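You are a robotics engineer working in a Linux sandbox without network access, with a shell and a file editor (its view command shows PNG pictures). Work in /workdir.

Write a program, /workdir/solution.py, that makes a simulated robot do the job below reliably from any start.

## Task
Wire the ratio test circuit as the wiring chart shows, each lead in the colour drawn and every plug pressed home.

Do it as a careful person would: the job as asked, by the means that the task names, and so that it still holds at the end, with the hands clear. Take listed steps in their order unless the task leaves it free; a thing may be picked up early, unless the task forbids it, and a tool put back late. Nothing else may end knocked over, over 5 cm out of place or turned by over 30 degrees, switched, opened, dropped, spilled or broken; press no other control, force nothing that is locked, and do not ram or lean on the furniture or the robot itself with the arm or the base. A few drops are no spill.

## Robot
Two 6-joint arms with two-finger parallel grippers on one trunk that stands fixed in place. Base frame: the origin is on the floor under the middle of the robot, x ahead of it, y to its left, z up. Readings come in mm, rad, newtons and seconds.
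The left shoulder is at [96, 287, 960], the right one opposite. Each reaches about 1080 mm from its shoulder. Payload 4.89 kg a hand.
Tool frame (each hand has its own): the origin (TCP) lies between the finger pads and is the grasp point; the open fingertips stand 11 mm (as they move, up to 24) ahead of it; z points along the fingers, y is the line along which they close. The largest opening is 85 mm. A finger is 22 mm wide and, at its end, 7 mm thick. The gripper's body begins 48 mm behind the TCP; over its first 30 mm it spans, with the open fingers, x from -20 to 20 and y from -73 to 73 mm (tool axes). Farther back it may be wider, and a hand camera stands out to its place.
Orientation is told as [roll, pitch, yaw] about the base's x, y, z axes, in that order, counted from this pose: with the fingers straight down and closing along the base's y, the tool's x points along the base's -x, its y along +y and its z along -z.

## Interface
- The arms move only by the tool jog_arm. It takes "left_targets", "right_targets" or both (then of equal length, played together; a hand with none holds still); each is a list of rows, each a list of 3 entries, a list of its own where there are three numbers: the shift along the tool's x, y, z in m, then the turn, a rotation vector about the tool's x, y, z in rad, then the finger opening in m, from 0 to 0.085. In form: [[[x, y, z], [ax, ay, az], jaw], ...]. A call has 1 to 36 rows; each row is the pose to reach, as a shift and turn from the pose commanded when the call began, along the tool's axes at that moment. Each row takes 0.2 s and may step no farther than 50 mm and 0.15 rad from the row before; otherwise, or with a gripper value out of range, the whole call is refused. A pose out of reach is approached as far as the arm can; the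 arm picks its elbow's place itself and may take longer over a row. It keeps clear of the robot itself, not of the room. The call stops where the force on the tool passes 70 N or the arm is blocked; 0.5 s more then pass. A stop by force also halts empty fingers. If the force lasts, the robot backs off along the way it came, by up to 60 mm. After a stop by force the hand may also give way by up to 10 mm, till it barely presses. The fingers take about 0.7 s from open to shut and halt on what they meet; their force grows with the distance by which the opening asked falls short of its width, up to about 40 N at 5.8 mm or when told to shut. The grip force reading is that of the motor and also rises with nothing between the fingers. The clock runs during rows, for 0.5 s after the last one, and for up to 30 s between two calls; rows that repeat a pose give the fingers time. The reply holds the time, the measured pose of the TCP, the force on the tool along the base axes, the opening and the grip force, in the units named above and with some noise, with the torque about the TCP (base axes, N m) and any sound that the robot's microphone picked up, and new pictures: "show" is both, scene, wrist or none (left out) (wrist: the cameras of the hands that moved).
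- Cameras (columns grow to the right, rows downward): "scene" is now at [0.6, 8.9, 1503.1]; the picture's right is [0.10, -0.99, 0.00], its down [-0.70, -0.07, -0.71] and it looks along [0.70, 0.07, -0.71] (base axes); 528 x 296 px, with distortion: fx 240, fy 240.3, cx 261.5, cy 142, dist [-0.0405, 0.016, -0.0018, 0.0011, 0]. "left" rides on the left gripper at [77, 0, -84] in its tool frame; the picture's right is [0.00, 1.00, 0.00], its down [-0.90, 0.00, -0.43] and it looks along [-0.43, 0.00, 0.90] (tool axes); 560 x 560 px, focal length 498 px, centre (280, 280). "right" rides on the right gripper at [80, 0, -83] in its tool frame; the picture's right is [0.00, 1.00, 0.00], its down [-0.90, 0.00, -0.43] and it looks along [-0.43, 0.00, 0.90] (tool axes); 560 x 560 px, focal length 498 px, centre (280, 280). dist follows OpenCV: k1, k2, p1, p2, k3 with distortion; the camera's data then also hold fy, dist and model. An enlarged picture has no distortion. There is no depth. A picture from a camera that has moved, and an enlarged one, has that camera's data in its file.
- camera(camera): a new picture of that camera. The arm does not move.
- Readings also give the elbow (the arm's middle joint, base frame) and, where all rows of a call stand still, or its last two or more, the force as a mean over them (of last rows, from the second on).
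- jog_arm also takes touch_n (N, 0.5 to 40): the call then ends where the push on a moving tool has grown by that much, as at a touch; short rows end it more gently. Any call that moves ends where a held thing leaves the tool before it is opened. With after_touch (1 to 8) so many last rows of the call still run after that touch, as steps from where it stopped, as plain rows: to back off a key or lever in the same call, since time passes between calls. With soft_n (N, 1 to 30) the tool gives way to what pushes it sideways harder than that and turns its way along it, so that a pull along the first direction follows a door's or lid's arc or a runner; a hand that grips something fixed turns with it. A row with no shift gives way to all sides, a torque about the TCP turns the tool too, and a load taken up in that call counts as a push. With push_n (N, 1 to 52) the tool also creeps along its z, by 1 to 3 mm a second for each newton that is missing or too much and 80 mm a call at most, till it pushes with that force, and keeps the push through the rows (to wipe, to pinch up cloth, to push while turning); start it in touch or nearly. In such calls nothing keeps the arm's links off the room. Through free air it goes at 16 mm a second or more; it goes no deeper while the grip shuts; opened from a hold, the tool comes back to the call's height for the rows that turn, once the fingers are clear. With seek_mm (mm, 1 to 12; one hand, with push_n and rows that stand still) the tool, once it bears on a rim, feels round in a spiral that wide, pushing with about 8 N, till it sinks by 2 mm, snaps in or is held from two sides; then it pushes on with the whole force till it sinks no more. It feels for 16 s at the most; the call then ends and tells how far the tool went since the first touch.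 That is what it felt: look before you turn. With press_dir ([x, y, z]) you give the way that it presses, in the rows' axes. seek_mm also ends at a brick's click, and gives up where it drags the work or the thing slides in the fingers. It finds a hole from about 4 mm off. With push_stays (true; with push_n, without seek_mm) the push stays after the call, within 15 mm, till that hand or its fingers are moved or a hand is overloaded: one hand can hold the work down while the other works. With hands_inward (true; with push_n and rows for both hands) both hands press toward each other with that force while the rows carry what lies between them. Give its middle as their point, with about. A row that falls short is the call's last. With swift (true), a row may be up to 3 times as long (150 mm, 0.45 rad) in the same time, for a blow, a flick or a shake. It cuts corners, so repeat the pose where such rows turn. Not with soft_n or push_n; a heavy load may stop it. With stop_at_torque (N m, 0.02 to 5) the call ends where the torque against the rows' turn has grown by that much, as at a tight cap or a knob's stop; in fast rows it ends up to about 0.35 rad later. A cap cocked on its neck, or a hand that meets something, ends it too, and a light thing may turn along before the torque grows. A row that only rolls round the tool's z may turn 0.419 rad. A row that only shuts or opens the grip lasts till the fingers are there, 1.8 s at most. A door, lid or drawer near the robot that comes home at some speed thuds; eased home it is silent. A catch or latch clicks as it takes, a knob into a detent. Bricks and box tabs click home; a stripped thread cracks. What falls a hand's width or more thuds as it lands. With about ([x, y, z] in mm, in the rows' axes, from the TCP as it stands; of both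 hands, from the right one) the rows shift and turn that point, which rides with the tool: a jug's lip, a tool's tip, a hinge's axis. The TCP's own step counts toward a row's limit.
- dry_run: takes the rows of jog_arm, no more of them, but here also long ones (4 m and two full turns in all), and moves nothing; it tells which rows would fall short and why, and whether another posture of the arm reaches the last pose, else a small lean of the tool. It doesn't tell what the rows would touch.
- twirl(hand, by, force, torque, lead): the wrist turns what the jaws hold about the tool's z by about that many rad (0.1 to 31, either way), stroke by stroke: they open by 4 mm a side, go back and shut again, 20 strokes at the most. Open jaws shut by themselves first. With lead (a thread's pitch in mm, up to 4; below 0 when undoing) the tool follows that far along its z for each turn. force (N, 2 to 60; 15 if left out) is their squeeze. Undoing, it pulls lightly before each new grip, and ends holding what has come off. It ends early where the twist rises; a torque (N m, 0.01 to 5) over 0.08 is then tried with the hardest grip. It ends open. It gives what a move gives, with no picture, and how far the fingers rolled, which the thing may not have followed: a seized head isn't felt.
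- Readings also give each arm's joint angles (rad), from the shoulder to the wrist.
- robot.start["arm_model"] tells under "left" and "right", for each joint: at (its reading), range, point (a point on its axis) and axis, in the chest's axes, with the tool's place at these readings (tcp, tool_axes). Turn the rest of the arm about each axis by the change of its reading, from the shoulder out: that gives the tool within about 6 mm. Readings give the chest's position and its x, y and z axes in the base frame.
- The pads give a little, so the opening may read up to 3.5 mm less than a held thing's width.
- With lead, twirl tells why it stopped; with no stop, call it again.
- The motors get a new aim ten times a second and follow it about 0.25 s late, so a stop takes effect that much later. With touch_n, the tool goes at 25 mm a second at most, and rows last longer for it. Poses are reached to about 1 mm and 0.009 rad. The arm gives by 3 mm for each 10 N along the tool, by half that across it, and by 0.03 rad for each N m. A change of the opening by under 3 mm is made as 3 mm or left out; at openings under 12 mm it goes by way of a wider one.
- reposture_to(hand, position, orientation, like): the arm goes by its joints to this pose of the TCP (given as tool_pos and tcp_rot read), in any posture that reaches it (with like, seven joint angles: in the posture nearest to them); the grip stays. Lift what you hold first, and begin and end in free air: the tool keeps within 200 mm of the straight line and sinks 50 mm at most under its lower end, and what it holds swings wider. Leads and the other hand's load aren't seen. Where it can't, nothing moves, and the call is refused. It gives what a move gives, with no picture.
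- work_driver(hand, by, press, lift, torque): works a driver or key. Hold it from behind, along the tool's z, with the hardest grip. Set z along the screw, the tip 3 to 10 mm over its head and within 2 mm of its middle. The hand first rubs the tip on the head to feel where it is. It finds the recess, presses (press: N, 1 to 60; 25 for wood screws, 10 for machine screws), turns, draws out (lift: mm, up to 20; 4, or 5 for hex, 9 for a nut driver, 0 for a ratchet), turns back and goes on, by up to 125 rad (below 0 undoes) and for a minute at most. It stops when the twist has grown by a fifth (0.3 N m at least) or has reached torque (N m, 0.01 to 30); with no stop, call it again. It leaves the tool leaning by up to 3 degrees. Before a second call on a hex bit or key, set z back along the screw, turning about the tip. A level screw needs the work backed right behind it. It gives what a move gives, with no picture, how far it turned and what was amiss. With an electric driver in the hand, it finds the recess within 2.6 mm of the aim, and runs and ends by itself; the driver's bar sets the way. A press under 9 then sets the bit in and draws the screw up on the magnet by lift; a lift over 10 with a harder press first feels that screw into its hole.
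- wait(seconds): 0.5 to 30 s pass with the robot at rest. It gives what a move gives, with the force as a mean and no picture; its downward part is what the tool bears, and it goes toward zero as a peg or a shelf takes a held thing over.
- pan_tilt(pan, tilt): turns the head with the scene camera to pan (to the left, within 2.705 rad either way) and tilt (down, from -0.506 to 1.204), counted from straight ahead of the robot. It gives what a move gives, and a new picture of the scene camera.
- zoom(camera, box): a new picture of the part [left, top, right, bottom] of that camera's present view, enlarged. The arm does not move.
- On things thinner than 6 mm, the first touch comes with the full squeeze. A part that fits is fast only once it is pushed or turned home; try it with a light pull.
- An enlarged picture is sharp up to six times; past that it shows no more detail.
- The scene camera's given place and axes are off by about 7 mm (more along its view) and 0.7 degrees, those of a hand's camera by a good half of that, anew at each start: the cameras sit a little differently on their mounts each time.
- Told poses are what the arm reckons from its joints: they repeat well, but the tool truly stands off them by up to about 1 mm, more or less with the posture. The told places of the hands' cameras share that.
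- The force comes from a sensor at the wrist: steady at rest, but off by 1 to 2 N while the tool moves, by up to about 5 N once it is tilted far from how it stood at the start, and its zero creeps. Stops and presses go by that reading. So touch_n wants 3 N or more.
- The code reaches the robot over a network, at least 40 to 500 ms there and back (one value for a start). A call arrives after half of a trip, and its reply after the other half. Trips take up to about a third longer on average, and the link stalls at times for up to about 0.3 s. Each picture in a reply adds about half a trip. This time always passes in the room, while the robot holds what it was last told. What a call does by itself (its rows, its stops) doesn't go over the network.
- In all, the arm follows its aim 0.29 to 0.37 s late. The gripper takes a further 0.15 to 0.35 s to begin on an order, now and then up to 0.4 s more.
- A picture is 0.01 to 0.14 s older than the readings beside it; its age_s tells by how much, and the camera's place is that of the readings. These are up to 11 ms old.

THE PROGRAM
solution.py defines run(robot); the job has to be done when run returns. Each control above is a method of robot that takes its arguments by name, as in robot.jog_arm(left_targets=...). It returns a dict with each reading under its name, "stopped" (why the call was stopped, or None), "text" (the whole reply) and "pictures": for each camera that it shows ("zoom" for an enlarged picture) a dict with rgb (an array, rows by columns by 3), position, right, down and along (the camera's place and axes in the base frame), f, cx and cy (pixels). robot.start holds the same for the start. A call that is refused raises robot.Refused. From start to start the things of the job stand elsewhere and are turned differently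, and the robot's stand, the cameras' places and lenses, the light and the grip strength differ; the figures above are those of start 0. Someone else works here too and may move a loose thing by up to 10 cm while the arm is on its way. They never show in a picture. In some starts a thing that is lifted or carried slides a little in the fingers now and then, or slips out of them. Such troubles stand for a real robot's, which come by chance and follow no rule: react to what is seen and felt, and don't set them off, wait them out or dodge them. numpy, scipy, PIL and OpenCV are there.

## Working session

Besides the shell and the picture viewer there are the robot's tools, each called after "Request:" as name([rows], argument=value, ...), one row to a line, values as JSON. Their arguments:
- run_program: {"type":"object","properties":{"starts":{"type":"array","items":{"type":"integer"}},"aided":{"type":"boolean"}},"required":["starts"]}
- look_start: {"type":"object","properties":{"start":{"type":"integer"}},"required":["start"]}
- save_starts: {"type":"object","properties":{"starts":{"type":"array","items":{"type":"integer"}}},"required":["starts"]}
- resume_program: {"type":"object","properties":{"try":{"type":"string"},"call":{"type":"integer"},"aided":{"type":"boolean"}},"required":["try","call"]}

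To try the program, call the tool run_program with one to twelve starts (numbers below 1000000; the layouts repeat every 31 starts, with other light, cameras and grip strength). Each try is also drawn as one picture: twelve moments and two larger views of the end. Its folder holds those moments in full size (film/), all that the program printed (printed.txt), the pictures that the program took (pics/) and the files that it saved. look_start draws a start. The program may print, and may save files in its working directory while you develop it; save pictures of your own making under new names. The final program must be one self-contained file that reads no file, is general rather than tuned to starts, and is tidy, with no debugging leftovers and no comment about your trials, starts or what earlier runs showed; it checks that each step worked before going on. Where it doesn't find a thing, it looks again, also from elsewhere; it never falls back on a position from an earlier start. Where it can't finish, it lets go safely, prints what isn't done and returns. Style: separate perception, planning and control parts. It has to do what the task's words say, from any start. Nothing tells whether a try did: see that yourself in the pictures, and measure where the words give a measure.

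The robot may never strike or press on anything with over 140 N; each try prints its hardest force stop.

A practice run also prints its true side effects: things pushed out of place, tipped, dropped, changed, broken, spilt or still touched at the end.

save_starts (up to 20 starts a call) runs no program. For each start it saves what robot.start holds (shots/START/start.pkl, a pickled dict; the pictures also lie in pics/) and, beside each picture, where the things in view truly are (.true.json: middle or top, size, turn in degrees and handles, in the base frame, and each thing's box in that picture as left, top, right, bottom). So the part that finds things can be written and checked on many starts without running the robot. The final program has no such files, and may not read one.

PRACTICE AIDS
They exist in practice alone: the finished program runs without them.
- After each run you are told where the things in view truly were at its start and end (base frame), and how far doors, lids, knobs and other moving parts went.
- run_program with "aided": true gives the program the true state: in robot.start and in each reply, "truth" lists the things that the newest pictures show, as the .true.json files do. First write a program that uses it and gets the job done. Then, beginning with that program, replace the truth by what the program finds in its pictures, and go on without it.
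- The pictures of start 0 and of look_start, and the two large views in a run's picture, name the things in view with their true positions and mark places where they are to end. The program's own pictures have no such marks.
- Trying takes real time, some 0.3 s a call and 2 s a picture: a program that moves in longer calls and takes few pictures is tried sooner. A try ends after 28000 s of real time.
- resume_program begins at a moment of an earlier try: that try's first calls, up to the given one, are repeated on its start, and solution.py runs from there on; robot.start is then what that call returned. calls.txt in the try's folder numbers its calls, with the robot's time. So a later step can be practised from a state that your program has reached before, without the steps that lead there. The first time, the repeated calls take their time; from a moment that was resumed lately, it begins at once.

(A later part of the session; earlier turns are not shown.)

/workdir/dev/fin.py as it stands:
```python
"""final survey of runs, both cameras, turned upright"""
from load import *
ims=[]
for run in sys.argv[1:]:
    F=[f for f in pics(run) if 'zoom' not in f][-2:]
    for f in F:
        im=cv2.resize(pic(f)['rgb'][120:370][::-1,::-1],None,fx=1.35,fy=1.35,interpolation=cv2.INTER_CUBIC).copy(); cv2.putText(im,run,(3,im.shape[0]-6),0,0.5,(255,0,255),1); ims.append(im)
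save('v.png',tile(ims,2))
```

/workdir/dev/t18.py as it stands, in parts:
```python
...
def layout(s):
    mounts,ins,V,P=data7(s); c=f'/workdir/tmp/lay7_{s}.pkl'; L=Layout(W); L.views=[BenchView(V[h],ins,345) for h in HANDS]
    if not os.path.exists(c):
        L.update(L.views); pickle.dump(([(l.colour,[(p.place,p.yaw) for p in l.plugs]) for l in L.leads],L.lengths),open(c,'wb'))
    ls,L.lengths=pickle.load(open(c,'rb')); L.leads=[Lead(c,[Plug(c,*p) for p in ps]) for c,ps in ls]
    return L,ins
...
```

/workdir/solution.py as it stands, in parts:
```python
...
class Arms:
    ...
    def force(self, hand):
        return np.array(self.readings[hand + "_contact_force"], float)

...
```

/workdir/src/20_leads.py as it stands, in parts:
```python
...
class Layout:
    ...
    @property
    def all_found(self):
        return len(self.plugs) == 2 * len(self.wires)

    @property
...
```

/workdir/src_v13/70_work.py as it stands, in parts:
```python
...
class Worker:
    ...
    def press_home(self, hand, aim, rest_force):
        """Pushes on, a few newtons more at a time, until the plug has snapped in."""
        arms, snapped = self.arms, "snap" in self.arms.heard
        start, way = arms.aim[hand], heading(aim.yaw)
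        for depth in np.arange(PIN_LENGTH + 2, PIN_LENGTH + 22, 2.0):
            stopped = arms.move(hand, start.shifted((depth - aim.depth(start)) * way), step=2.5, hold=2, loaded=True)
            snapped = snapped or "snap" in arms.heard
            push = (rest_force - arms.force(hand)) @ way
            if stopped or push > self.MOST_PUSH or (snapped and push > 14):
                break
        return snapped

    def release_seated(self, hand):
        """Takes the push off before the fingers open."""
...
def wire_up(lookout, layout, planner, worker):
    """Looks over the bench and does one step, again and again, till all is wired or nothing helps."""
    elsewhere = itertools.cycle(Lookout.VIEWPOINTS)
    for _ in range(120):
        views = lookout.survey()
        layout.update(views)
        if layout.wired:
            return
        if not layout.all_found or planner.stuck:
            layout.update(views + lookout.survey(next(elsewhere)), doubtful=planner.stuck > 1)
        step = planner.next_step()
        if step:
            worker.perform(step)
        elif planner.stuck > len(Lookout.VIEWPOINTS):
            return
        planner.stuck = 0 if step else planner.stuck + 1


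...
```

```bash
cd /workdir; python3 - <<'E'
def sub(f,a,b):
    s=open(f).read(); assert s.count(a)==1,(f,a,s.count(a)); open(f,'w').write(s.replace(a,b))
sub('src/70_work.py','''        """Pushes on, a few newtons more at a time, until the plug has snapped in."""
''','''        """Pushes on, a few newtons more at a time, until the plug has snapped in and gone on to its stop."""
''')
sub('src/70_work.py','''            snapped = snapped or "snap" in arms.heard
            push = (rest_force - arms.force(hand)) @ way
            if stopped or push > self.MOST_PUSH or (snapped and push > 14):
                break
''','''            push = (rest_force - arms.force(hand)) @ way
            at_stop = snapped and push > 14
            snapped = snapped or "snap" in arms.heard
            if at_stop or stopped or push > self.MOST_PUSH:
                break
''')
sub('src/20_leads.py','''    def all_found(self):
        return len(self.plugs) == 2 * len(self.wires)
''','''    def clear(self):
        """Whether every plug is found and plainly belongs to its lead."""
        return all(len(lead.plugs) == 2 and self.certainty[lead.colour] > 20 for lead in self.leads)
''')
sub('src/70_work.py','if not layout.all_found or planner.stuck:','if not layout.clear or planner.stuck:')
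E
./build.sh; awk 'length>120' solution.py | wc -l; python3 -m pyflakes solution.py 2>&1 | head; grep -n -i -E "trial|earlier|debug|todo|\bstarts?\b|\bruns?\b|open\(|pickle|truth" solution.py | grep -E '#|"""' ; python3 - <<'E'
import ast,re,collections
src=open('/workdir/solution.py').read(); t=ast.parse(src)
names=collections.Counter(re.findall(r'[A-Za-z_]\w*',src))
for n in ast.walk(t):
    if isinstance(n,(ast.FunctionDef,ast.ClassDef)) and names[n.name]<2: print('unused def',n.name)
    if isinstance(n,ast.Name) and isinstance(n.ctx,ast.Store) and names[n.id]<2: print('unused name',n.id,n.lineno)
    if isinstance(n,ast.Attribute) and isinstance(n.ctx,ast.Store) and names[n.attr]<2: print('unused attr',n.attr)
    if isinstance(n,ast.FunctionDef):
        loads={x.id for x in ast.walk(n) if isinstance(x,ast.Name) and isinstance(x.ctx,ast.Load)}
        st={x.id for x in ast.walk(n) if isinstance(x,ast.Name) and isinstance(x.ctx,ast.Store)}|{a.arg for a in n.args.args}
        u=st-loads-{'_','self'}
        if u: print('unused in',n.name,u)
E
wc solution.py
```

```text
0
python3.13: No module named pyflakes
33:# A plug's place is the middle of its body's front face; its own x axis runs along the pin.
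403:    """The wires of the chart in a picture, or None. Each runs down from a terminal, across and up."""
1027:    """The pose whose tool axis runs through a place, with the hand's lowest point at the height tips."""
unused def run
unused def __post_init__
  2059  12437 104478 solution.py
```

Request:
run_program(starts=[20,21,22,23,24,25])

```text
start 20: the program ran to its end; ended at 1240 s after 451 calls; force stops 0; side effects: none; picture: runs/018_start20/film.png
truly, at the start (base frame, mm): red patch lead middle [772.0, 398.0, 744.0]; red test plug middle [835.0, 288.0, 746.0], turned -160.0 degrees; red test plug middle [790.0, 283.0, 746.0], turned -158.0 degrees; black patch lead middle [616.0, 238.0, 743.0]; black test plug middle [642.0, 70.0, 746.0], turned -178.0 degrees; black test plug middle [598.0, 68.0, 746.0], turned -178.0 degrees; red patch lead middle [767.0, -296.0, 743.0]; red test plug middle [694.0, -198.0, 746.0], turned 25.0 degrees; red test plug middle [734.0, -181.0, 746.0], turned 26.0 degrees; blue patch lead middle [806.0, 132.0, 743.0]; blue test plug middle [817.0, 11.0, 746.0], turned 175.0 degrees; blue test plug middle [773.0, 15.0, 746.0], turned 175.0 degrees; blue patch lead middle [716.0, 412.0, 744.0]; blue test plug middle [744.0, 296.0, 746.0], turned -176.0 degrees; blue test plug middle [705.0, 292.0, 746.0], turned -179.0 degrees; yellow patch lead middle [819.0, -323.0, 744.0]
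truly, at the end (base frame, mm): red patch lead middle [787.0, 315.0, 762.0]; red test plug middle [858.0, 210.0, 780.0], turned -90.0 degrees; red test plug middle [858.0, 420.0, 780.0], turned -90.0 degrees; black patch lead middle [751.0, 112.0, 759.0]; black test plug middle [858.0, 300.0, 780.0], turned -90.0 degrees; red patch lead middle [755.0, -96.0, 762.0]; red test plug middle [858.0, 10.0, 780.0], turned -90.0 degrees; blue patch lead middle [788.0, 242.0, 770.0]; blue test plug middle [858.0, 340.0, 780.0], turned -90.0 degrees; blue test plug middle [858.0, 130.0, 780.0], turned -91.0 degrees; blue patch lead middle [784.0, 281.0, 766.0]; blue test plug middle [858.0, 170.0, 780.0], turned -91.0 degrees; blue test plug middle [858.0, 380.0, 780.0], turned -90.0 degrees; yellow patch lead middle [756.0, -226.0, 762.0]; yellow test plug middle [858.0, -290.0, 780.0], turned -90.0 degrees; yellow patch lead middle [781.0, -39.0, 769.0]
red plug: seated in socket 1
red plug: seated in socket 5
blue plug: seated in socket 2
blue plug: seated in socket 6
blue plug: seated in socket 7
blue plug: seated in socket 3
yellow plug: seated in socket 8
yellow plug: seated in socket 12
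black plug: seated in socket 4
black plug: seated in socket 11
yellow plug: seated in socket 15
yellow plug: seated in socket 13
red plug: seated in socket 14
red plug: seated in socket 10
green plug: seated in socket 16
green plug: seated in socket 9

start 21: the program ran to its end; ended at 999 s after 394 calls; force stops 0; side effects: none; picture: runs/018_start21/film.png
truly, at the start (base frame, mm): red patch lead middle [779.0, 304.0, 743.0]; red test plug middle [827.0, 193.0, 746.0], turned -167.0 degrees; red test plug middle [784.0, 183.0, 746.0], turned -167.0 degrees; black patch lead middle [623.0, 329.0, 743.0]; black test plug middle [656.0, 161.0, 746.0], turned -176.0 degrees; black test plug middle [612.0, 158.0, 746.0], turned -176.0 degrees; red patch lead middle [677.0, -335.0, 743.0]; red test plug middle [687.0, -214.0, 746.0], turned -15.0 degrees; red test plug middle [729.0, -226.0, 746.0], turned -15.0 degrees; blue patch lead middle [831.0, 12.0, 743.0]; blue test plug middle [825.0, -111.0, 746.0], turned 163.0 degrees; blue test plug middle [783.0, -97.0, 746.0], turned 163.0 degrees; blue patch lead middle [693.0, 289.0, 743.0]; blue test plug middle [742.0, 178.0, 746.0], turned -167.0 degrees; blue test plug middle [699.0, 168.0, 746.0], turned -167.0 degrees; yellow patch lead middle [786.0, -307.0, 743.0]
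truly, at the end (base frame, mm): red patch lead middle [772.0, 266.0, 763.0]; red test plug middle [858.0, 160.0, 780.0], turned -90.0 degrees; red test plug middle [858.0, 370.0, 780.0], turned -90.0 degrees; black patch lead middle [746.0, 56.0, 760.0]; black test plug middle [858.0, -130.0, 780.0], turned -90.0 degrees; black test plug middle [858.0, 250.0, 780.0], turned -90.0 degrees; red patch lead middle [757.0, -151.0, 760.0]; red test plug middle [858.0, -40.0, 780.0], turned -90.0 degrees; red test plug middle [858.0, -250.0, 780.0], turned -90.0 degrees; blue patch lead middle [787.0, 191.0, 769.0]; blue test plug middle [858.0, 290.0, 780.0], turned -90.0 degrees; blue test plug middle [858.0, 80.0, 780.0], turned -90.0 degrees; blue patch lead middle [774.0, 227.0, 768.0]; blue test plug middle [858.0, 120.0, 780.0], turned -90.0 degrees; blue test plug middle [858.0, 330.0, 780.0], turned -90.0 degrees; yellow patch lead middle [756.0, -276.0, 761.0]
yellow plug: seated in socket 15
yellow plug: seated in socket 13
red plug: seated in socket 1
red plug: seated in socket 5
blue plug: seated in socket 6
blue plug: seated in socket 2
blue plug: seated in socket 7
blue plug: seated in socket 3
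red plug: seated in socket 14
red plug: seated in socket 10
yellow plug: seated in socket 12
yellow plug: seated in socket 8
black plug: seated in socket 4
black plug: seated in socket 11
green plug: seated in socket 16
green plug: seated in socket 9

start 22: the program ran to its end; ended at 944 s after 400 calls; force stops 0; side effects: none; picture: runs/018_start22/film.png
truly, at the start (base frame, mm): red patch lead middle [821.0, 420.0, 743.0]; red test plug middle [828.0, 298.0, 746.0], turned 173.0 degrees; red test plug middle [784.0, 304.0, 746.0], turned 173.0 degrees; black patch lead middle [653.0, 321.0, 743.0]; black test plug middle [652.0, 148.0, 746.0], turned 160.0 degrees; black test plug middle [610.0, 163.0, 746.0], turned 160.0 degrees; red patch lead middle [743.0, -140.0, 743.0]; red test plug middle [693.0, -29.0, 746.0], turned 14.0 degrees; red test plug middle [736.0, -19.0, 746.0], turned 14.0 degrees; blue patch lead middle [804.0, 164.0, 743.0]; blue test plug middle [824.0, 45.0, 746.0], turned 179.0 degrees; blue test plug middle [780.0, 46.0, 746.0], turned 179.0 degrees; blue patch lead middle [753.0, 476.0, 743.0]; blue test plug middle [731.0, 357.0, 746.0], turned 159.0 degrees; blue test plug middle [690.0, 373.0, 746.0], turned 159.0 degrees; yellow patch lead middle [826.0, -187.0, 743.0]
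truly, at the end (base frame, mm): red patch lead middle [772.0, 417.0, 764.0]; red test plug middle [858.0, 310.0, 780.0], turned -90.0 degrees; red test plug middle [858.0, 520.0, 780.0], turned -90.0 degrees; black patch lead middle [725.0, 204.0, 758.0]; black test plug middle [858.0, 400.0, 780.0], turned -90.0 degrees; red patch lead middle [755.0, 3.0, 760.0]; red test plug middle [858.0, 110.0, 780.0], turned -90.0 degrees; blue patch lead middle [786.0, 341.0, 769.0]; blue test plug middle [858.0, 440.0, 780.0], turned -90.0 degrees; blue test plug middle [858.0, 230.0, 780.0], turned -90.0 degrees; blue patch lead middle [785.0, 402.0, 767.0]; blue test plug middle [858.0, 270.0, 780.0], turned -90.0 degrees; blue test plug middle [858.0, 480.0, 780.0], turned -90.0 degrees; yellow patch lead middle [760.0, -127.0, 761.0]; yellow patch lead middle [781.0, 93.0, 763.0]; yellow test plug middle [858.0, 190.0, 780.0], turned -89.0 degrees
red plug: seated in socket 1
red plug: seated in socket 5
blue plug: seated in socket 6
blue plug: seated in socket 2
yellow plug: seated in socket 15
yellow plug: seated in socket 13
blue plug: seated in socket 7
blue plug: seated in socket 3
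yellow plug: seated in socket 12
yellow plug: seated in socket 8
red plug: seated in socket 14
red plug: seated in socket 10
green plug: seated in socket 16
green plug: seated in socket 9
black plug: seated in socket 11
black plug: seated in socket 4

start 23: the program ran to its end; ended at 1014 s after 437 calls; force stops 0; side effects: none; picture: runs/018_start23/film.png
truly, at the start (base frame, mm): red patch lead middle [819.0, 445.0, 743.0]; red test plug middle [828.0, 324.0, 746.0], turned 174.0 degrees; red test plug middle [784.0, 329.0, 746.0], turned 174.0 degrees; black patch lead middle [641.0, 296.0, 743.0]; black test plug middle [663.0, 126.0, 746.0], turned -180.0 degrees; black test plug middle [619.0, 126.0, 746.0], turned -180.0 degrees; red patch lead middle [755.0, -231.0, 745.0]; red test plug middle [718.0, -125.0, 747.0], turned 6.0 degrees; red test plug middle [748.0, -104.0, 746.0], turned 9.0 degrees; blue patch lead middle [824.0, 113.0, 743.0]; blue test plug middle [814.0, -8.0, 746.0], turned 165.0 degrees; blue test plug middle [772.0, 3.0, 746.0], turned 165.0 degrees; blue patch lead middle [731.0, 424.0, 743.0]; blue test plug middle [729.0, 303.0, 746.0], turned 168.0 degrees; blue test plug middle [686.0, 312.0, 746.0], turned 168.0 degrees; yellow patch lead middle [812.0, -254.0, 743.0]
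truly, at the end (base frame, mm): red patch lead middle [773.0, 367.0, 759.0]; red test plug middle [858.0, 260.0, 780.0], turned -90.0 degrees; red test plug middle [858.0, 470.0, 780.0], turned -90.0 degrees; black patch lead middle [752.0, 164.0, 762.0]; black test plug middle [858.0, 350.0, 780.0], turned -90.0 degrees; red patch lead middle [754.0, -44.0, 764.0]; red test plug middle [858.0, 60.0, 780.0], turned -90.0 degrees; blue patch lead middle [789.0, 290.0, 772.0]; blue test plug middle [858.0, 390.0, 780.0], turned -90.0 degrees; blue test plug middle [858.0, 180.0, 780.0], turned -90.0 degrees; blue patch lead middle [814.0, 347.0, 765.0]; blue test plug middle [858.0, 220.0, 780.0], turned -90.0 degrees; blue test plug middle [858.0, 430.0, 780.0], turned -90.0 degrees; yellow patch lead middle [757.0, -176.0, 762.0]; yellow test plug middle [858.0, -240.0, 780.0], turned -90.0 degrees; yellow patch lead middle [773.0, 34.0, 765.0]
red plug: seated in socket 1
red plug: seated in socket 5
blue plug: seated in socket 6
blue plug: seated in socket 2
yellow plug: seated in socket 15
yellow plug: there is no room for the fingers
yellow plug: there is no room for the fingers
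yellow plug: seated in socket 13
blue plug: seated in socket 7
blue plug: seated in socket 3
yellow plug: seated in socket 8
yellow plug: seated in socket 12
red plug: seated in socket 14
red plug: seated in socket 10
black plug: seated in socket 4
black plug: seated in socket 11
green plug: seated in socket 16
green plug: seated in socket 9

start 24: the program ran to its end; ended at 1020 s after 393 calls; force stops 0; side effects: none; picture: runs/018_start24/film.png
truly, at the start (base frame, mm): red patch lead middle [772.0, 377.0, 744.0]; red test plug middle [832.0, 268.0, 746.0], turned -161.0 degrees; red test plug middle [787.0, 261.0, 747.0], turned -160.0 degrees; black patch lead middle [567.0, 220.0, 732.0]; black test plug middle [658.0, 77.0, 746.0], turned -155.0 degrees; black test plug middle [618.0, 59.0, 746.0], turned -155.0 degrees; red patch lead middle [663.0, -266.0, 743.0]; red test plug middle [636.0, -148.0, 746.0], turned 3.0 degrees; red test plug middle [683.0, -146.0, 746.0], turned 2.0 degrees; blue patch lead middle [778.0, 75.0, 743.0]; blue test plug middle [832.0, -33.0, 746.0], turned -164.0 degrees; blue test plug middle [790.0, -46.0, 746.0], turned -164.0 degrees; blue patch lead middle [743.0, 323.0, 743.0]; blue test plug middle [748.0, 201.0, 746.0], turned 168.0 degrees; blue test plug middle [706.0, 211.0, 746.0], turned -179.0 degrees; yellow patch lead middle [840.0, -259.0, 743.0]
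truly, at the end (base frame, mm): red patch lead middle [774.0, 322.0, 761.0]; red test plug middle [858.0, 210.0, 780.0], turned -90.0 degrees; red test plug middle [858.0, 420.0, 780.0], turned -90.0 degrees; black patch lead middle [751.0, 111.0, 758.0]; black test plug middle [858.0, 300.0, 780.0], turned -90.0 degrees; red patch lead middle [789.0, -112.0, 774.0]; red test plug middle [858.0, 10.0, 780.0], turned -89.0 degrees; blue patch lead middle [790.0, 239.0, 770.0]; blue test plug middle [858.0, 340.0, 780.0], turned -90.0 degrees; blue test plug middle [858.0, 130.0, 780.0], turned -91.0 degrees; blue patch lead middle [759.0, 276.0, 757.0]; blue test plug middle [858.0, 380.0, 780.0], turned -90.0 degrees; blue test plug middle [858.0, 170.0, 780.0], turned -90.0 degrees; yellow patch lead middle [756.0, -228.0, 759.0]; yellow test plug middle [858.0, -290.0, 780.0], turned -90.0 degrees; yellow patch lead middle [785.0, -33.0, 773.0]
red plug: seated in socket 1
red plug: seated in socket 5
blue plug: seated in socket 2
blue plug: seated in socket 6
blue plug: seated in socket 7
blue plug: seated in socket 3
yellow plug: seated in socket 15
yellow plug: seated in socket 13
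red plug: seated in socket 14
red plug: seated in socket 10
yellow plug: seated in socket 8
yellow plug: seated in socket 12
black plug: seated in socket 4
black plug: it sits badly in the fingers
black plug: it is laid down again
black plug: seated in socket 11
green plug: seated in socket 16
green plug: seated in socket 9

start 25: the program ran to its end; ended at 994 s after 398 calls; force stops 0; side effects: none; picture: runs/018_start25/film.png
truly, at the start (base frame, mm): red patch lead middle [789.0, 319.0, 743.0]; red test plug middle [829.0, 203.0, 746.0], turned -170.0 degrees; red test plug middle [785.0, 198.0, 746.0], turned -172.0 degrees; black patch lead middle [545.0, 254.0, 703.0]; black test plug middle [653.0, 142.0, 747.0], turned -140.0 degrees; black test plug middle [620.0, 114.0, 747.0], turned -145.0 degrees; red patch lead middle [697.0, -284.0, 743.0]; red test plug middle [721.0, -167.0, 746.0], turned -19.0 degrees; red test plug middle [741.0, -174.0, 746.0], turned -14.0 degrees; blue patch lead middle [806.0, 121.0, 743.0]; blue test plug middle [816.0, 1.0, 746.0], turned 166.0 degrees; blue test plug middle [773.0, 12.0, 746.0], turned 166.0 degrees; blue patch lead middle [706.0, 391.0, 755.0]; blue test plug middle [726.0, 275.0, 746.0], turned 67.0 degrees; blue test plug middle [679.0, 275.0, 746.0], turned -12.0 degrees; yellow patch lead middle [773.0, -265.0, 743.0]
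truly, at the end (base frame, mm): red patch lead middle [773.0, 316.0, 760.0]; red test plug middle [858.0, 210.0, 780.0], turned -90.0 degrees; red test plug middle [858.0, 420.0, 780.0], turned -90.0 degrees; black patch lead middle [751.0, 110.0, 757.0]; black test plug middle [858.0, -80.0, 780.0], turned -90.0 degrees; black test plug middle [858.0, 300.0, 780.0], turned -90.0 degrees; red patch lead middle [754.0, -95.0, 761.0]; red test plug middle [858.0, 10.0, 780.0], turned -90.0 degrees; blue patch lead middle [796.0, 256.0, 772.0]; blue test plug middle [858.0, 340.0, 780.0], turned -90.0 degrees; blue test plug middle [858.0, 130.0, 780.0], turned -91.0 degrees; blue patch lead middle [826.0, 291.0, 770.0]; blue test plug middle [858.0, 170.0, 780.0], turned -82.0 degrees; blue test plug middle [858.0, 380.0, 780.0], turned -96.0 degrees; yellow patch lead middle [756.0, -225.0, 761.0]; yellow test plug middle [858.0, -290.0, 780.0], turned -90.0 degrees
yellow plug: seated in socket 15
yellow plug: seated in socket 13
red plug: seated in socket 1
red plug: seated in socket 5
blue plug: seated in socket 6
blue plug: seated in socket 2
blue plug: seated in socket 7
blue plug: seated in socket 3
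yellow plug: seated in socket 8
yellow plug: seated in socket 12
black plug: seated in socket 4
black plug: seated in socket 11
red plug: seated in socket 14
red plug: seated in socket 10
green plug: seated in socket 16
green plug: seated in socket 9
```

```bash
cd /workdir/dev; sed -i 's/\[120:370\]/[110:350]/' fin.py; python3 fin.py 018_start20 018_start21 018_start22; cp ../tmp/v.png ../tmp/fin_a.png; python3 fin.py 018_start23 018_start24 018_start25; cp ../tmp/v.png ../tmp/fin_b.png
```

```text
(no output)
```

View /workdir/tmp/fin_a.png

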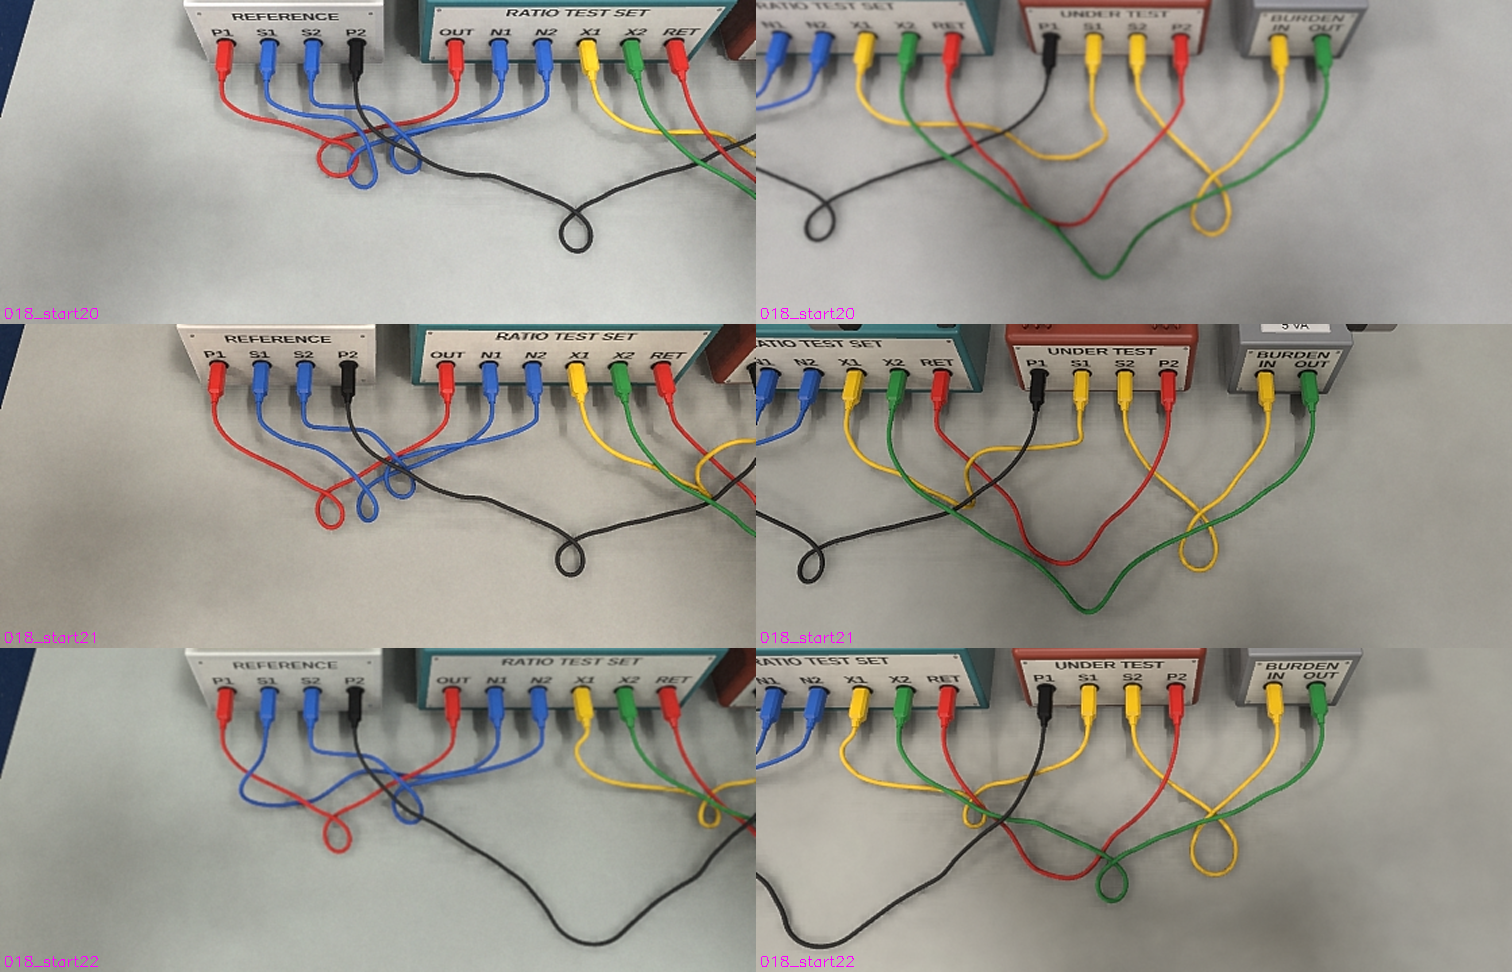

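View /workdir/tmp/fin_b.png

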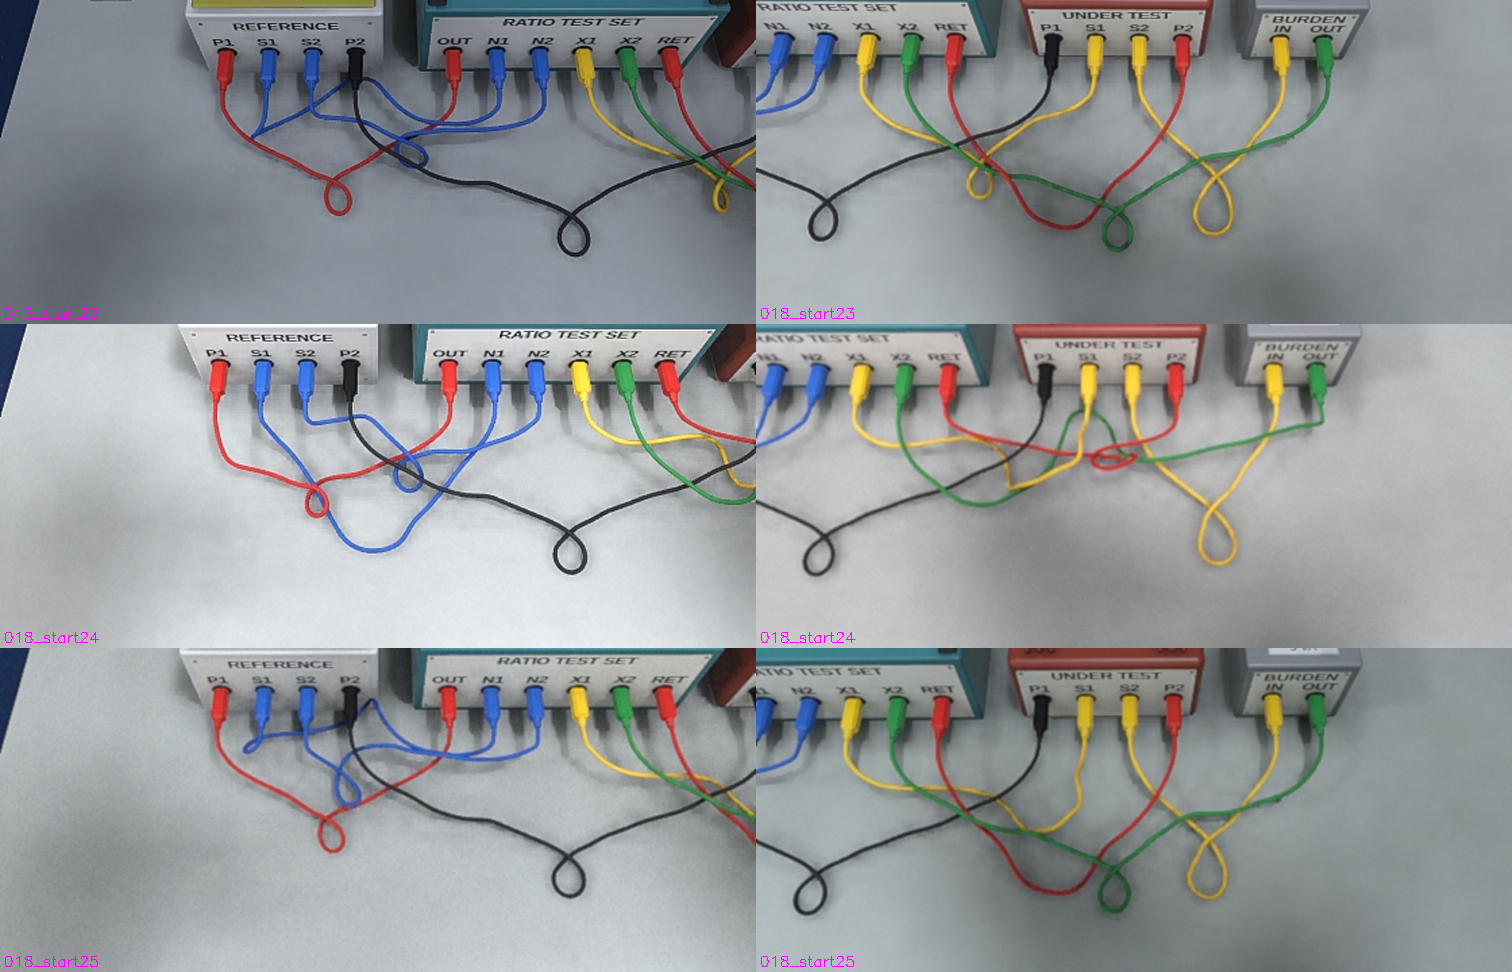

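Request:
run_program(starts=[26,27,28,29,30])

```text
start 26: the program ran to its end; ended at 883 s after 376 calls; force stops 0; side effects: none; picture: runs/019_start26/film.png
truly, at the start (base frame, mm): red patch lead middle [785.0, 360.0, 744.0]; red test plug middle [830.0, 247.0, 746.0], turned -168.0 degrees; red test plug middle [783.0, 238.0, 747.0], turned -172.0 degrees; black patch lead middle [730.0, 217.0, 743.0]; black test plug middle [717.0, 46.0, 746.0], turned 168.0 degrees; black test plug middle [674.0, 55.0, 746.0], turned 168.0 degrees; red patch lead middle [732.0, -258.0, 743.0]; red test plug middle [698.0, -141.0, 746.0], turned 6.0 degrees; red test plug middle [742.0, -137.0, 746.0], turned 6.0 degrees; blue patch lead middle [828.0, 102.0, 743.0]; blue test plug middle [832.0, -20.0, 746.0], turned 169.0 degrees; blue test plug middle [789.0, -12.0, 746.0], turned 169.0 degrees; blue patch lead middle [725.0, 309.0, 744.0]; blue test plug middle [730.0, 187.0, 746.0], turned 173.0 degrees; blue test plug middle [686.0, 194.0, 746.0], turned 172.0 degrees; yellow patch lead middle [803.0, -236.0, 743.0]
truly, at the end (base frame, mm): red patch lead middle [772.0, 315.0, 761.0]; red test plug middle [858.0, 210.0, 780.0], turned -90.0 degrees; red test plug middle [858.0, 420.0, 780.0], turned -90.0 degrees; black patch lead middle [737.0, 112.0, 762.0]; black test plug middle [858.0, 300.0, 780.0], turned -90.0 degrees; black test plug middle [858.0, -80.0, 780.0], turned -90.0 degrees; red patch lead middle [754.0, -96.0, 761.0]; red test plug middle [858.0, 10.0, 780.0], turned -90.0 degrees; red test plug middle [858.0, -200.0, 780.0], turned -90.0 degrees; blue patch lead middle [788.0, 242.0, 770.0]; blue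 test plug middle [858.0, 340.0, 780.0], turned -90.0 degrees; blue test plug middle [858.0, 130.0, 780.0], turned -90.0 degrees; blue patch lead middle [774.0, 276.0, 761.0]; blue test plug middle [858.0, 170.0, 780.0], turned -90.0 degrees; blue test plug middle [858.0, 380.0, 780.0], turned -90.0 degrees; yellow patch lead middle [756.0, -226.0, 761.0]
red plug: seated in socket 1
red plug: seated in socket 5
blue plug: seated in socket 2
blue plug: seated in socket 6
blue plug: seated in socket 7
blue plug: seated in socket 3
yellow plug: seated in socket 15
yellow plug: seated in socket 13
red plug: seated in socket 14
red plug: seated in socket 10
green plug: seated in socket 16
green plug: seated in socket 9
yellow plug: seated in socket 8
yellow plug: seated in socket 12
black plug: seated in socket 4
black plug: seated in socket 11

start 27: the program ran to its end; ended at 1008 s after 425 calls; force stops 0; side effects: none; picture: runs/019_start27/film.png
truly, at the start (base frame, mm): red patch lead middle [786.0, 337.0, 743.0]; red test plug middle [818.0, 220.0, 746.0], turned -175.0 degrees; red test plug middle [774.0, 216.0, 746.0], turned -175.0 degrees; black patch lead middle [610.0, 320.0, 743.0]; black test plug middle [662.0, 157.0, 746.0], turned -170.0 degrees; black test plug middle [618.0, 149.0, 746.0], turned -170.0 degrees; red patch lead middle [720.0, -232.0, 743.0]; red test plug middle [697.0, -113.0, 746.0], turned 0.0 degrees; red test plug middle [741.0, -113.0, 746.0], turned 0.0 degrees; blue patch lead middle [745.0, 97.0, 743.0]; blue test plug middle [767.0, -22.0, 746.0], turned 180.0 degrees; blue test plug middle [723.0, -22.0, 746.0], turned 180.0 degrees; blue patch lead middle [720.0, 343.0, 743.0]; blue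 test plug middle [733.0, 223.0, 746.0], turned 175.0 degrees; blue test plug middle [689.0, 226.0, 746.0], turned 175.0 degrees; yellow patch lead middle [837.0, -276.0, 743.0]
truly, at the end (base frame, mm): red patch lead middle [772.0, 316.0, 762.0]; red test plug middle [858.0, 210.0, 780.0], turned -90.0 degrees; red test plug middle [858.0, 420.0, 780.0], turned -90.0 degrees; black patch lead middle [750.0, 110.0, 760.0]; black test plug middle [858.0, -80.0, 780.0], turned -90.0 degrees; black test plug middle [858.0, 300.0, 780.0], turned -90.0 degrees; red patch lead middle [754.0, -97.0, 760.0]; red test plug middle [858.0, 10.0, 780.0], turned -90.0 degrees; blue patch lead middle [798.0, 201.0, 782.0]; blue test plug middle [858.0, 340.0, 780.0], turned -89.0 degrees; blue test plug middle [858.0, 130.0, 780.0], turned -90.0 degrees; blue patch lead middle [811.0, 302.0, 762.0]; blue test plug middle [858.0, 170.0, 780.0], turned -90.0 degrees; blue test plug middle [858.0, 380.0, 780.0], turned -90.0 degrees; yellow patch lead middle [756.0, -228.0, 761.0]; yellow test plug middle [858.0, -290.0, 780.0], turned -90.0 degrees
red plug: seated in socket 1
red plug: seated in socket 5
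blue plug: seated in socket 6
blue plug: seated in socket 2
blue plug: seated in socket 7
blue plug: seated in socket 3
blue plug: the fingers did not get down beside it
blue plug: the fingers did not get down beside it
blue plug: the fingers did not get down beside it
blue plug: the fingers did not get down beside it
yellow plug: seated in socket 15
yellow plug: seated in socket 13
red plug: seated in socket 14
red plug: seated in socket 10
green plug: seated in socket 16
green plug: seated in socket 9
yellow plug: seated in socket 8
yellow plug: seated in socket 12
black plug: seated in socket 4
black plug: seated in socket 11

start 28: the program ran to its end; ended at 1101 s after 477 calls; force stops 0; side effects: none; picture: runs/019_start28/film.png
truly, at the start (base frame, mm): red patch lead middle [817.0, 296.0, 743.0]; red test plug middle [834.0, 176.0, 746.0], turned 177.0 degrees; red test plug middle [790.0, 178.0, 746.0], turned 177.0 degrees; black patch lead middle [652.0, 84.0, 744.0]; black test plug middle [716.0, -66.0, 746.0], turned 166.0 degrees; black test plug middle [673.0, -55.0, 746.0], turned 166.0 degrees; red patch lead middle [768.0, -342.0, 755.0]; red test plug middle [712.0, -237.0, 746.0], turned 20.0 degrees; red test plug middle [749.0, -224.0, 746.0], turned 18.0 degrees; blue patch lead middle [787.0, -47.0, 743.0]; blue test plug middle [828.0, -160.0, 746.0], turned -169.0 degrees; blue test plug middle [785.0, -169.0, 746.0], turned -169.0 degrees; blue patch lead middle [701.0, 223.0, 743.0]; blue test plug middle [749.0, 112.0, 746.0], turned -167.0 degrees; blue test plug middle [707.0, 103.0, 746.0], turned -167.0 degrees; yellow patch lead middle [804.0, -370.0, 755.0]
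truly, at the end (base frame, mm): red patch lead middle [774.0, 215.0, 761.0]; red test plug middle [858.0, 110.0, 780.0], turned -90.0 degrees; red test plug middle [858.0, 320.0, 780.0], turned -90.0 degrees; black patch lead middle [765.0, 0.0, 762.0]; black test plug middle [858.0, 200.0, 780.0], turned -90.0 degrees; red patch lead middle [765.0, -213.0, 766.0]; red test plug middle [858.0, -90.0, 780.0], turned -129.0 degrees; red test plug middle [858.0, -300.0, 780.0], turned -99.0 degrees; blue patch lead middle [789.0, 143.0, 770.0]; blue test plug middle [858.0, 240.0, 780.0], turned -90.0 degrees; blue test plug middle [858.0, 30.0, 780.0], turned -90.0 degrees; blue patch lead middle [793.0, 179.0, 763.0]; blue test plug middle [858.0, 70.0, 780.0], turned -90.0 degrees; blue test plug middle [858.0, 280.0, 780.0], turned -90.0 degrees; yellow patch lead middle [761.0, -300.0, 768.0]; yellow test plug middle [858.0, -390.0, 780.0], turned -91.0 degrees
red plug: seated in socket 1
red plug: seated in socket 5
blue plug: seated in socket 6
blue plug: seated in socket 2
blue plug: seated in socket 7
blue plug: seated in socket 3
yellow plug: seated in socket 15
yellow plug: seated in socket 13
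red plug: seated in socket 14
red plug: seated in socket 10
yellow plug: seated in socket 8
yellow plug: seated in socket 12
black plug: seated in socket 4
black plug: its cord does not lie where it seemed to
black plug: its cord does not lie where it seemed to
black plug: its cord does not lie where it seemed to
black plug: its cord does not lie where it seemed to
black plug: its cord does not lie where it seemed to
black plug: seated in socket 11
green plug: seated in socket 16
green plug: seated in socket 9

start 29: the program ran to its end; ended at 1086 s after 419 calls; force stops 0; side effects: none; picture: runs/019_start29/film.png
truly, at the start (base frame, mm): red patch lead middle [791.0, 400.0, 743.0]; red test plug middle [832.0, 286.0, 746.0], turned -171.0 degrees; red test plug middle [789.0, 279.0, 746.0], turned -171.0 degrees; black patch lead middle [584.0, 314.0, 741.0]; black test plug middle [643.0, 153.0, 746.0], turned -167.0 degrees; black test plug middle [600.0, 143.0, 746.0], turned -167.0 degrees; red patch lead middle [675.0, -302.0, 743.0]; red test plug middle [685.0, -181.0, 746.0], turned -15.0 degrees; red test plug middle [727.0, -193.0, 746.0], turned -15.0 degrees; blue patch lead middle [821.0, 78.0, 743.0]; blue test plug middle [818.0, -45.0, 746.0], turned 165.0 degrees; blue test plug middle [772.0, -32.0, 746.0], turned 172.0 degrees; blue patch lead middle [701.0, 379.0, 743.0]; blue test plug middle [748.0, 268.0, 746.0], turned -168.0 degrees; blue test plug middle [705.0, 258.0, 746.0], turned -168.0 degrees; yellow patch lead middle [742.0, -227.0, 743.0]
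truly, at the end (base frame, mm): red patch lead middle [773.0, 316.0, 761.0]; red test plug middle [858.0, 210.0, 780.0], turned -90.0 degrees; red test plug middle [858.0, 420.0, 780.0], turned -90.0 degrees; black patch lead middle [749.0, 111.0, 757.0]; black test plug middle [858.0, 300.0, 780.0], turned -90.0 degrees; red patch lead middle [754.0, -94.0, 762.0]; red test plug middle [858.0, 10.0, 780.0], turned -90.0 degrees; red test plug middle [858.0, -200.0, 780.0], turned -90.0 degrees; blue patch lead middle [788.0, 242.0, 770.0]; blue test plug middle [858.0, 340.0, 780.0], turned -90.0 degrees; blue test plug middle [858.0, 130.0, 780.0], turned -91.0 degrees; blue patch lead middle [779.0, 277.0, 767.0]; blue test plug middle [858.0, 170.0, 780.0], turned -90.0 degrees; blue test plug middle [858.0, 380.0, 780.0], turned -90.0 degrees; yellow patch lead middle [818.0, -267.0, 762.0]; yellow test plug middle [858.0, -290.0, 780.0], turned -90.0 degrees
yellow plug: seated in socket 13
yellow plug: seated in socket 15
yellow plug: seated in socket 8
yellow plug: seated in socket 12
red plug: seated in socket 1
red plug: seated in socket 5
blue plug: seated in socket 6
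blue plug: seated in socket 2
blue plug: seated in socket 7
blue plug: seated in socket 3
black plug: seated in socket 4
black plug: seated in socket 11
red plug: seated in socket 14
red plug: seated in socket 10
green plug: seated in socket 16
green plug: seated in socket 9

start 30: the program ran to its end; ended at 1267 s after 484 calls; force stops 0; side effects: none; picture: runs/019_start30/film.png
truly, at the start (base frame, mm): red patch lead middle [795.0, 418.0, 743.0]; red test plug middle [826.0, 300.0, 746.0], turned -176.0 degrees; red test plug middle [782.0, 297.0, 746.0], turned -176.0 degrees; black patch lead middle [607.0, 393.0, 743.0]; black test plug middle [648.0, 227.0, 746.0], turned -174.0 degrees; black test plug middle [604.0, 222.0, 746.0], turned -174.0 degrees; red patch lead middle [733.0, -258.0, 744.0]; red test plug middle [705.0, -138.0, 746.0], turned 2.0 degrees; red test plug middle [750.0, -139.0, 746.0], turned 2.0 degrees; blue patch lead middle [757.0, 149.0, 743.0]; blue test plug middle [777.0, 29.0, 746.0], turned 179.0 degrees; blue test plug middle [733.0, 30.0, 746.0], turned 179.0 degrees; blue patch lead middle [706.0, 402.0, 743.0]; blue test plug middle [736.0, 284.0, 746.0], turned -177.0 degrees; blue test plug middle [692.0, 282.0, 746.0], turned -177.0 degrees; yellow patch lead middle [700.0, -185.0, 743.0]
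truly, at the end (base frame, mm): red patch lead middle [772.0, 366.0, 762.0]; red test plug middle [858.0, 260.0, 780.0], turned -90.0 degrees; red test plug middle [858.0, 470.0, 780.0], turned -90.0 degrees; black patch lead middle [775.0, 157.0, 761.0]; black test plug middle [858.0, -30.0, 780.0], turned -90.0 degrees; black test plug middle [858.0, 350.0, 780.0], turned -90.0 degrees; red patch lead middle [758.0, -63.0, 763.0]; red test plug middle [858.0, 60.0, 780.0], turned -90.0 degrees; blue patch lead middle [794.0, 253.0, 777.0]; blue test plug middle [858.0, 390.0, 780.0], turned -89.0 degrees; blue test plug middle [858.0, 180.0, 780.0], turned -90.0 degrees; blue patch lead middle [794.0, 280.0, 782.0]; blue test plug middle [858.0, 220.0, 780.0], turned -90.0 degrees; blue test plug middle [858.0, 430.0, 780.0], turned -89.0 degrees; yellow patch lead middle [756.0, -176.0, 763.0]; yellow test plug middle [858.0, -240.0, 780.0], turned -90.0 degrees
red plug: seated in socket 1
red plug: seated in socket 5
blue plug: seated in socket 6
blue plug: seated in socket 2
blue plug: seated in socket 7
blue plug: seated in socket 3
black plug: seated in socket 4
black plug: it sits badly in the fingers
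black plug: it is laid down again
black plug: seated in socket 11
yellow plug: seated in socket 8
yellow plug: seated in socket 12
red plug: seated in socket 14
red plug: seated in socket 10
yellow plug: seated in socket 15
yellow plug: it is caught on something
yellow plug: seated in socket 13
green plug: it can't be made out between the fingers
green plug: it is laid down again
green plug: seated in socket 16
green plug: seated in socket 9
```

```bash
cd /workdir/dev; python3 fin.py 019_start26 019_start27 019_start28; cp ../tmp/v.png ../tmp/fin_a.png; python3 fin.py 019_start29 019_start30; cp ../tmp/v.png ../tmp/fin_b.png; cmp ../solution.py ../runs/019_start30/solution.py && echo same; ls ../runs/019_start27; sed -n 1,6p ../runs/019_start27/calls.txt | cut -c1-200
```

```text
same
calls.txt
film
film.png
pics
printed.txt
solution.py
1 1.5 s jog_arm
2 1.6 s camera
3 1.7 s camera
4 4.1 s jog_arm
5 4.2 s camera
6 4.2 s zoom
```

View /workdir/tmp/fin_a.png

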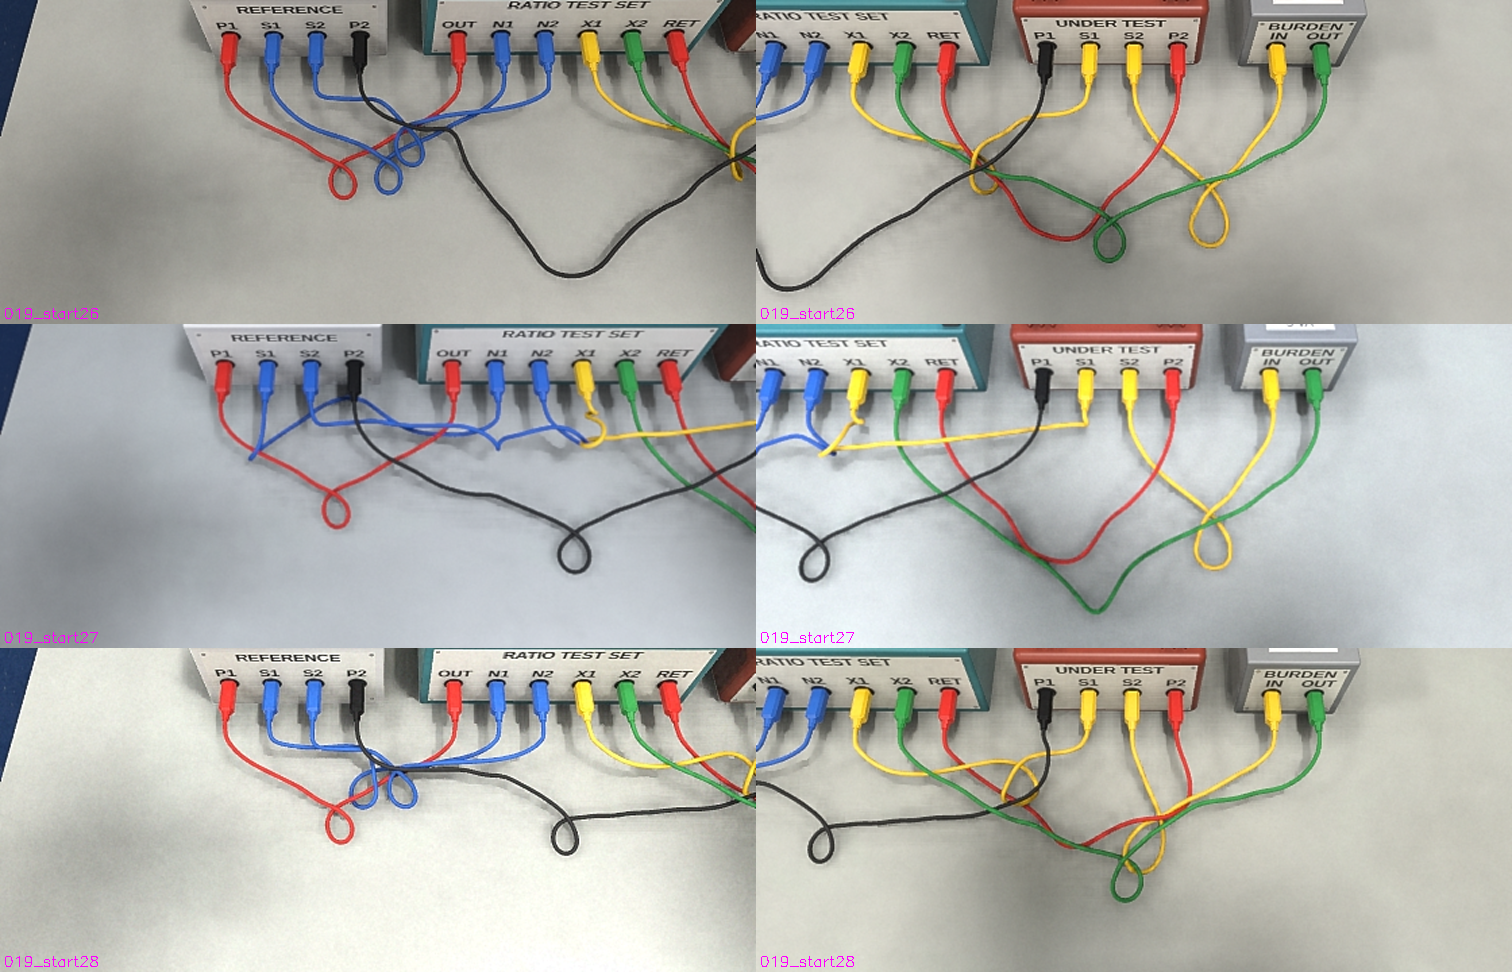

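View /workdir/tmp/fin_b.png

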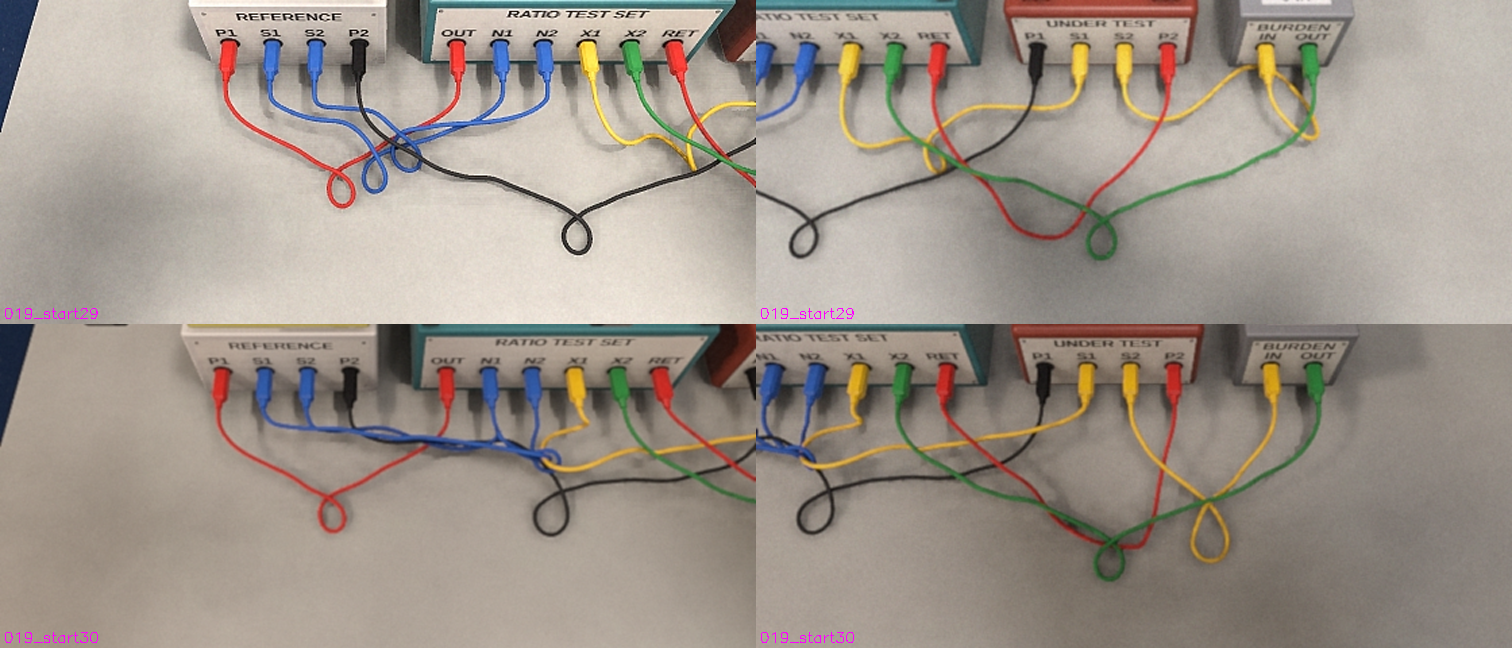

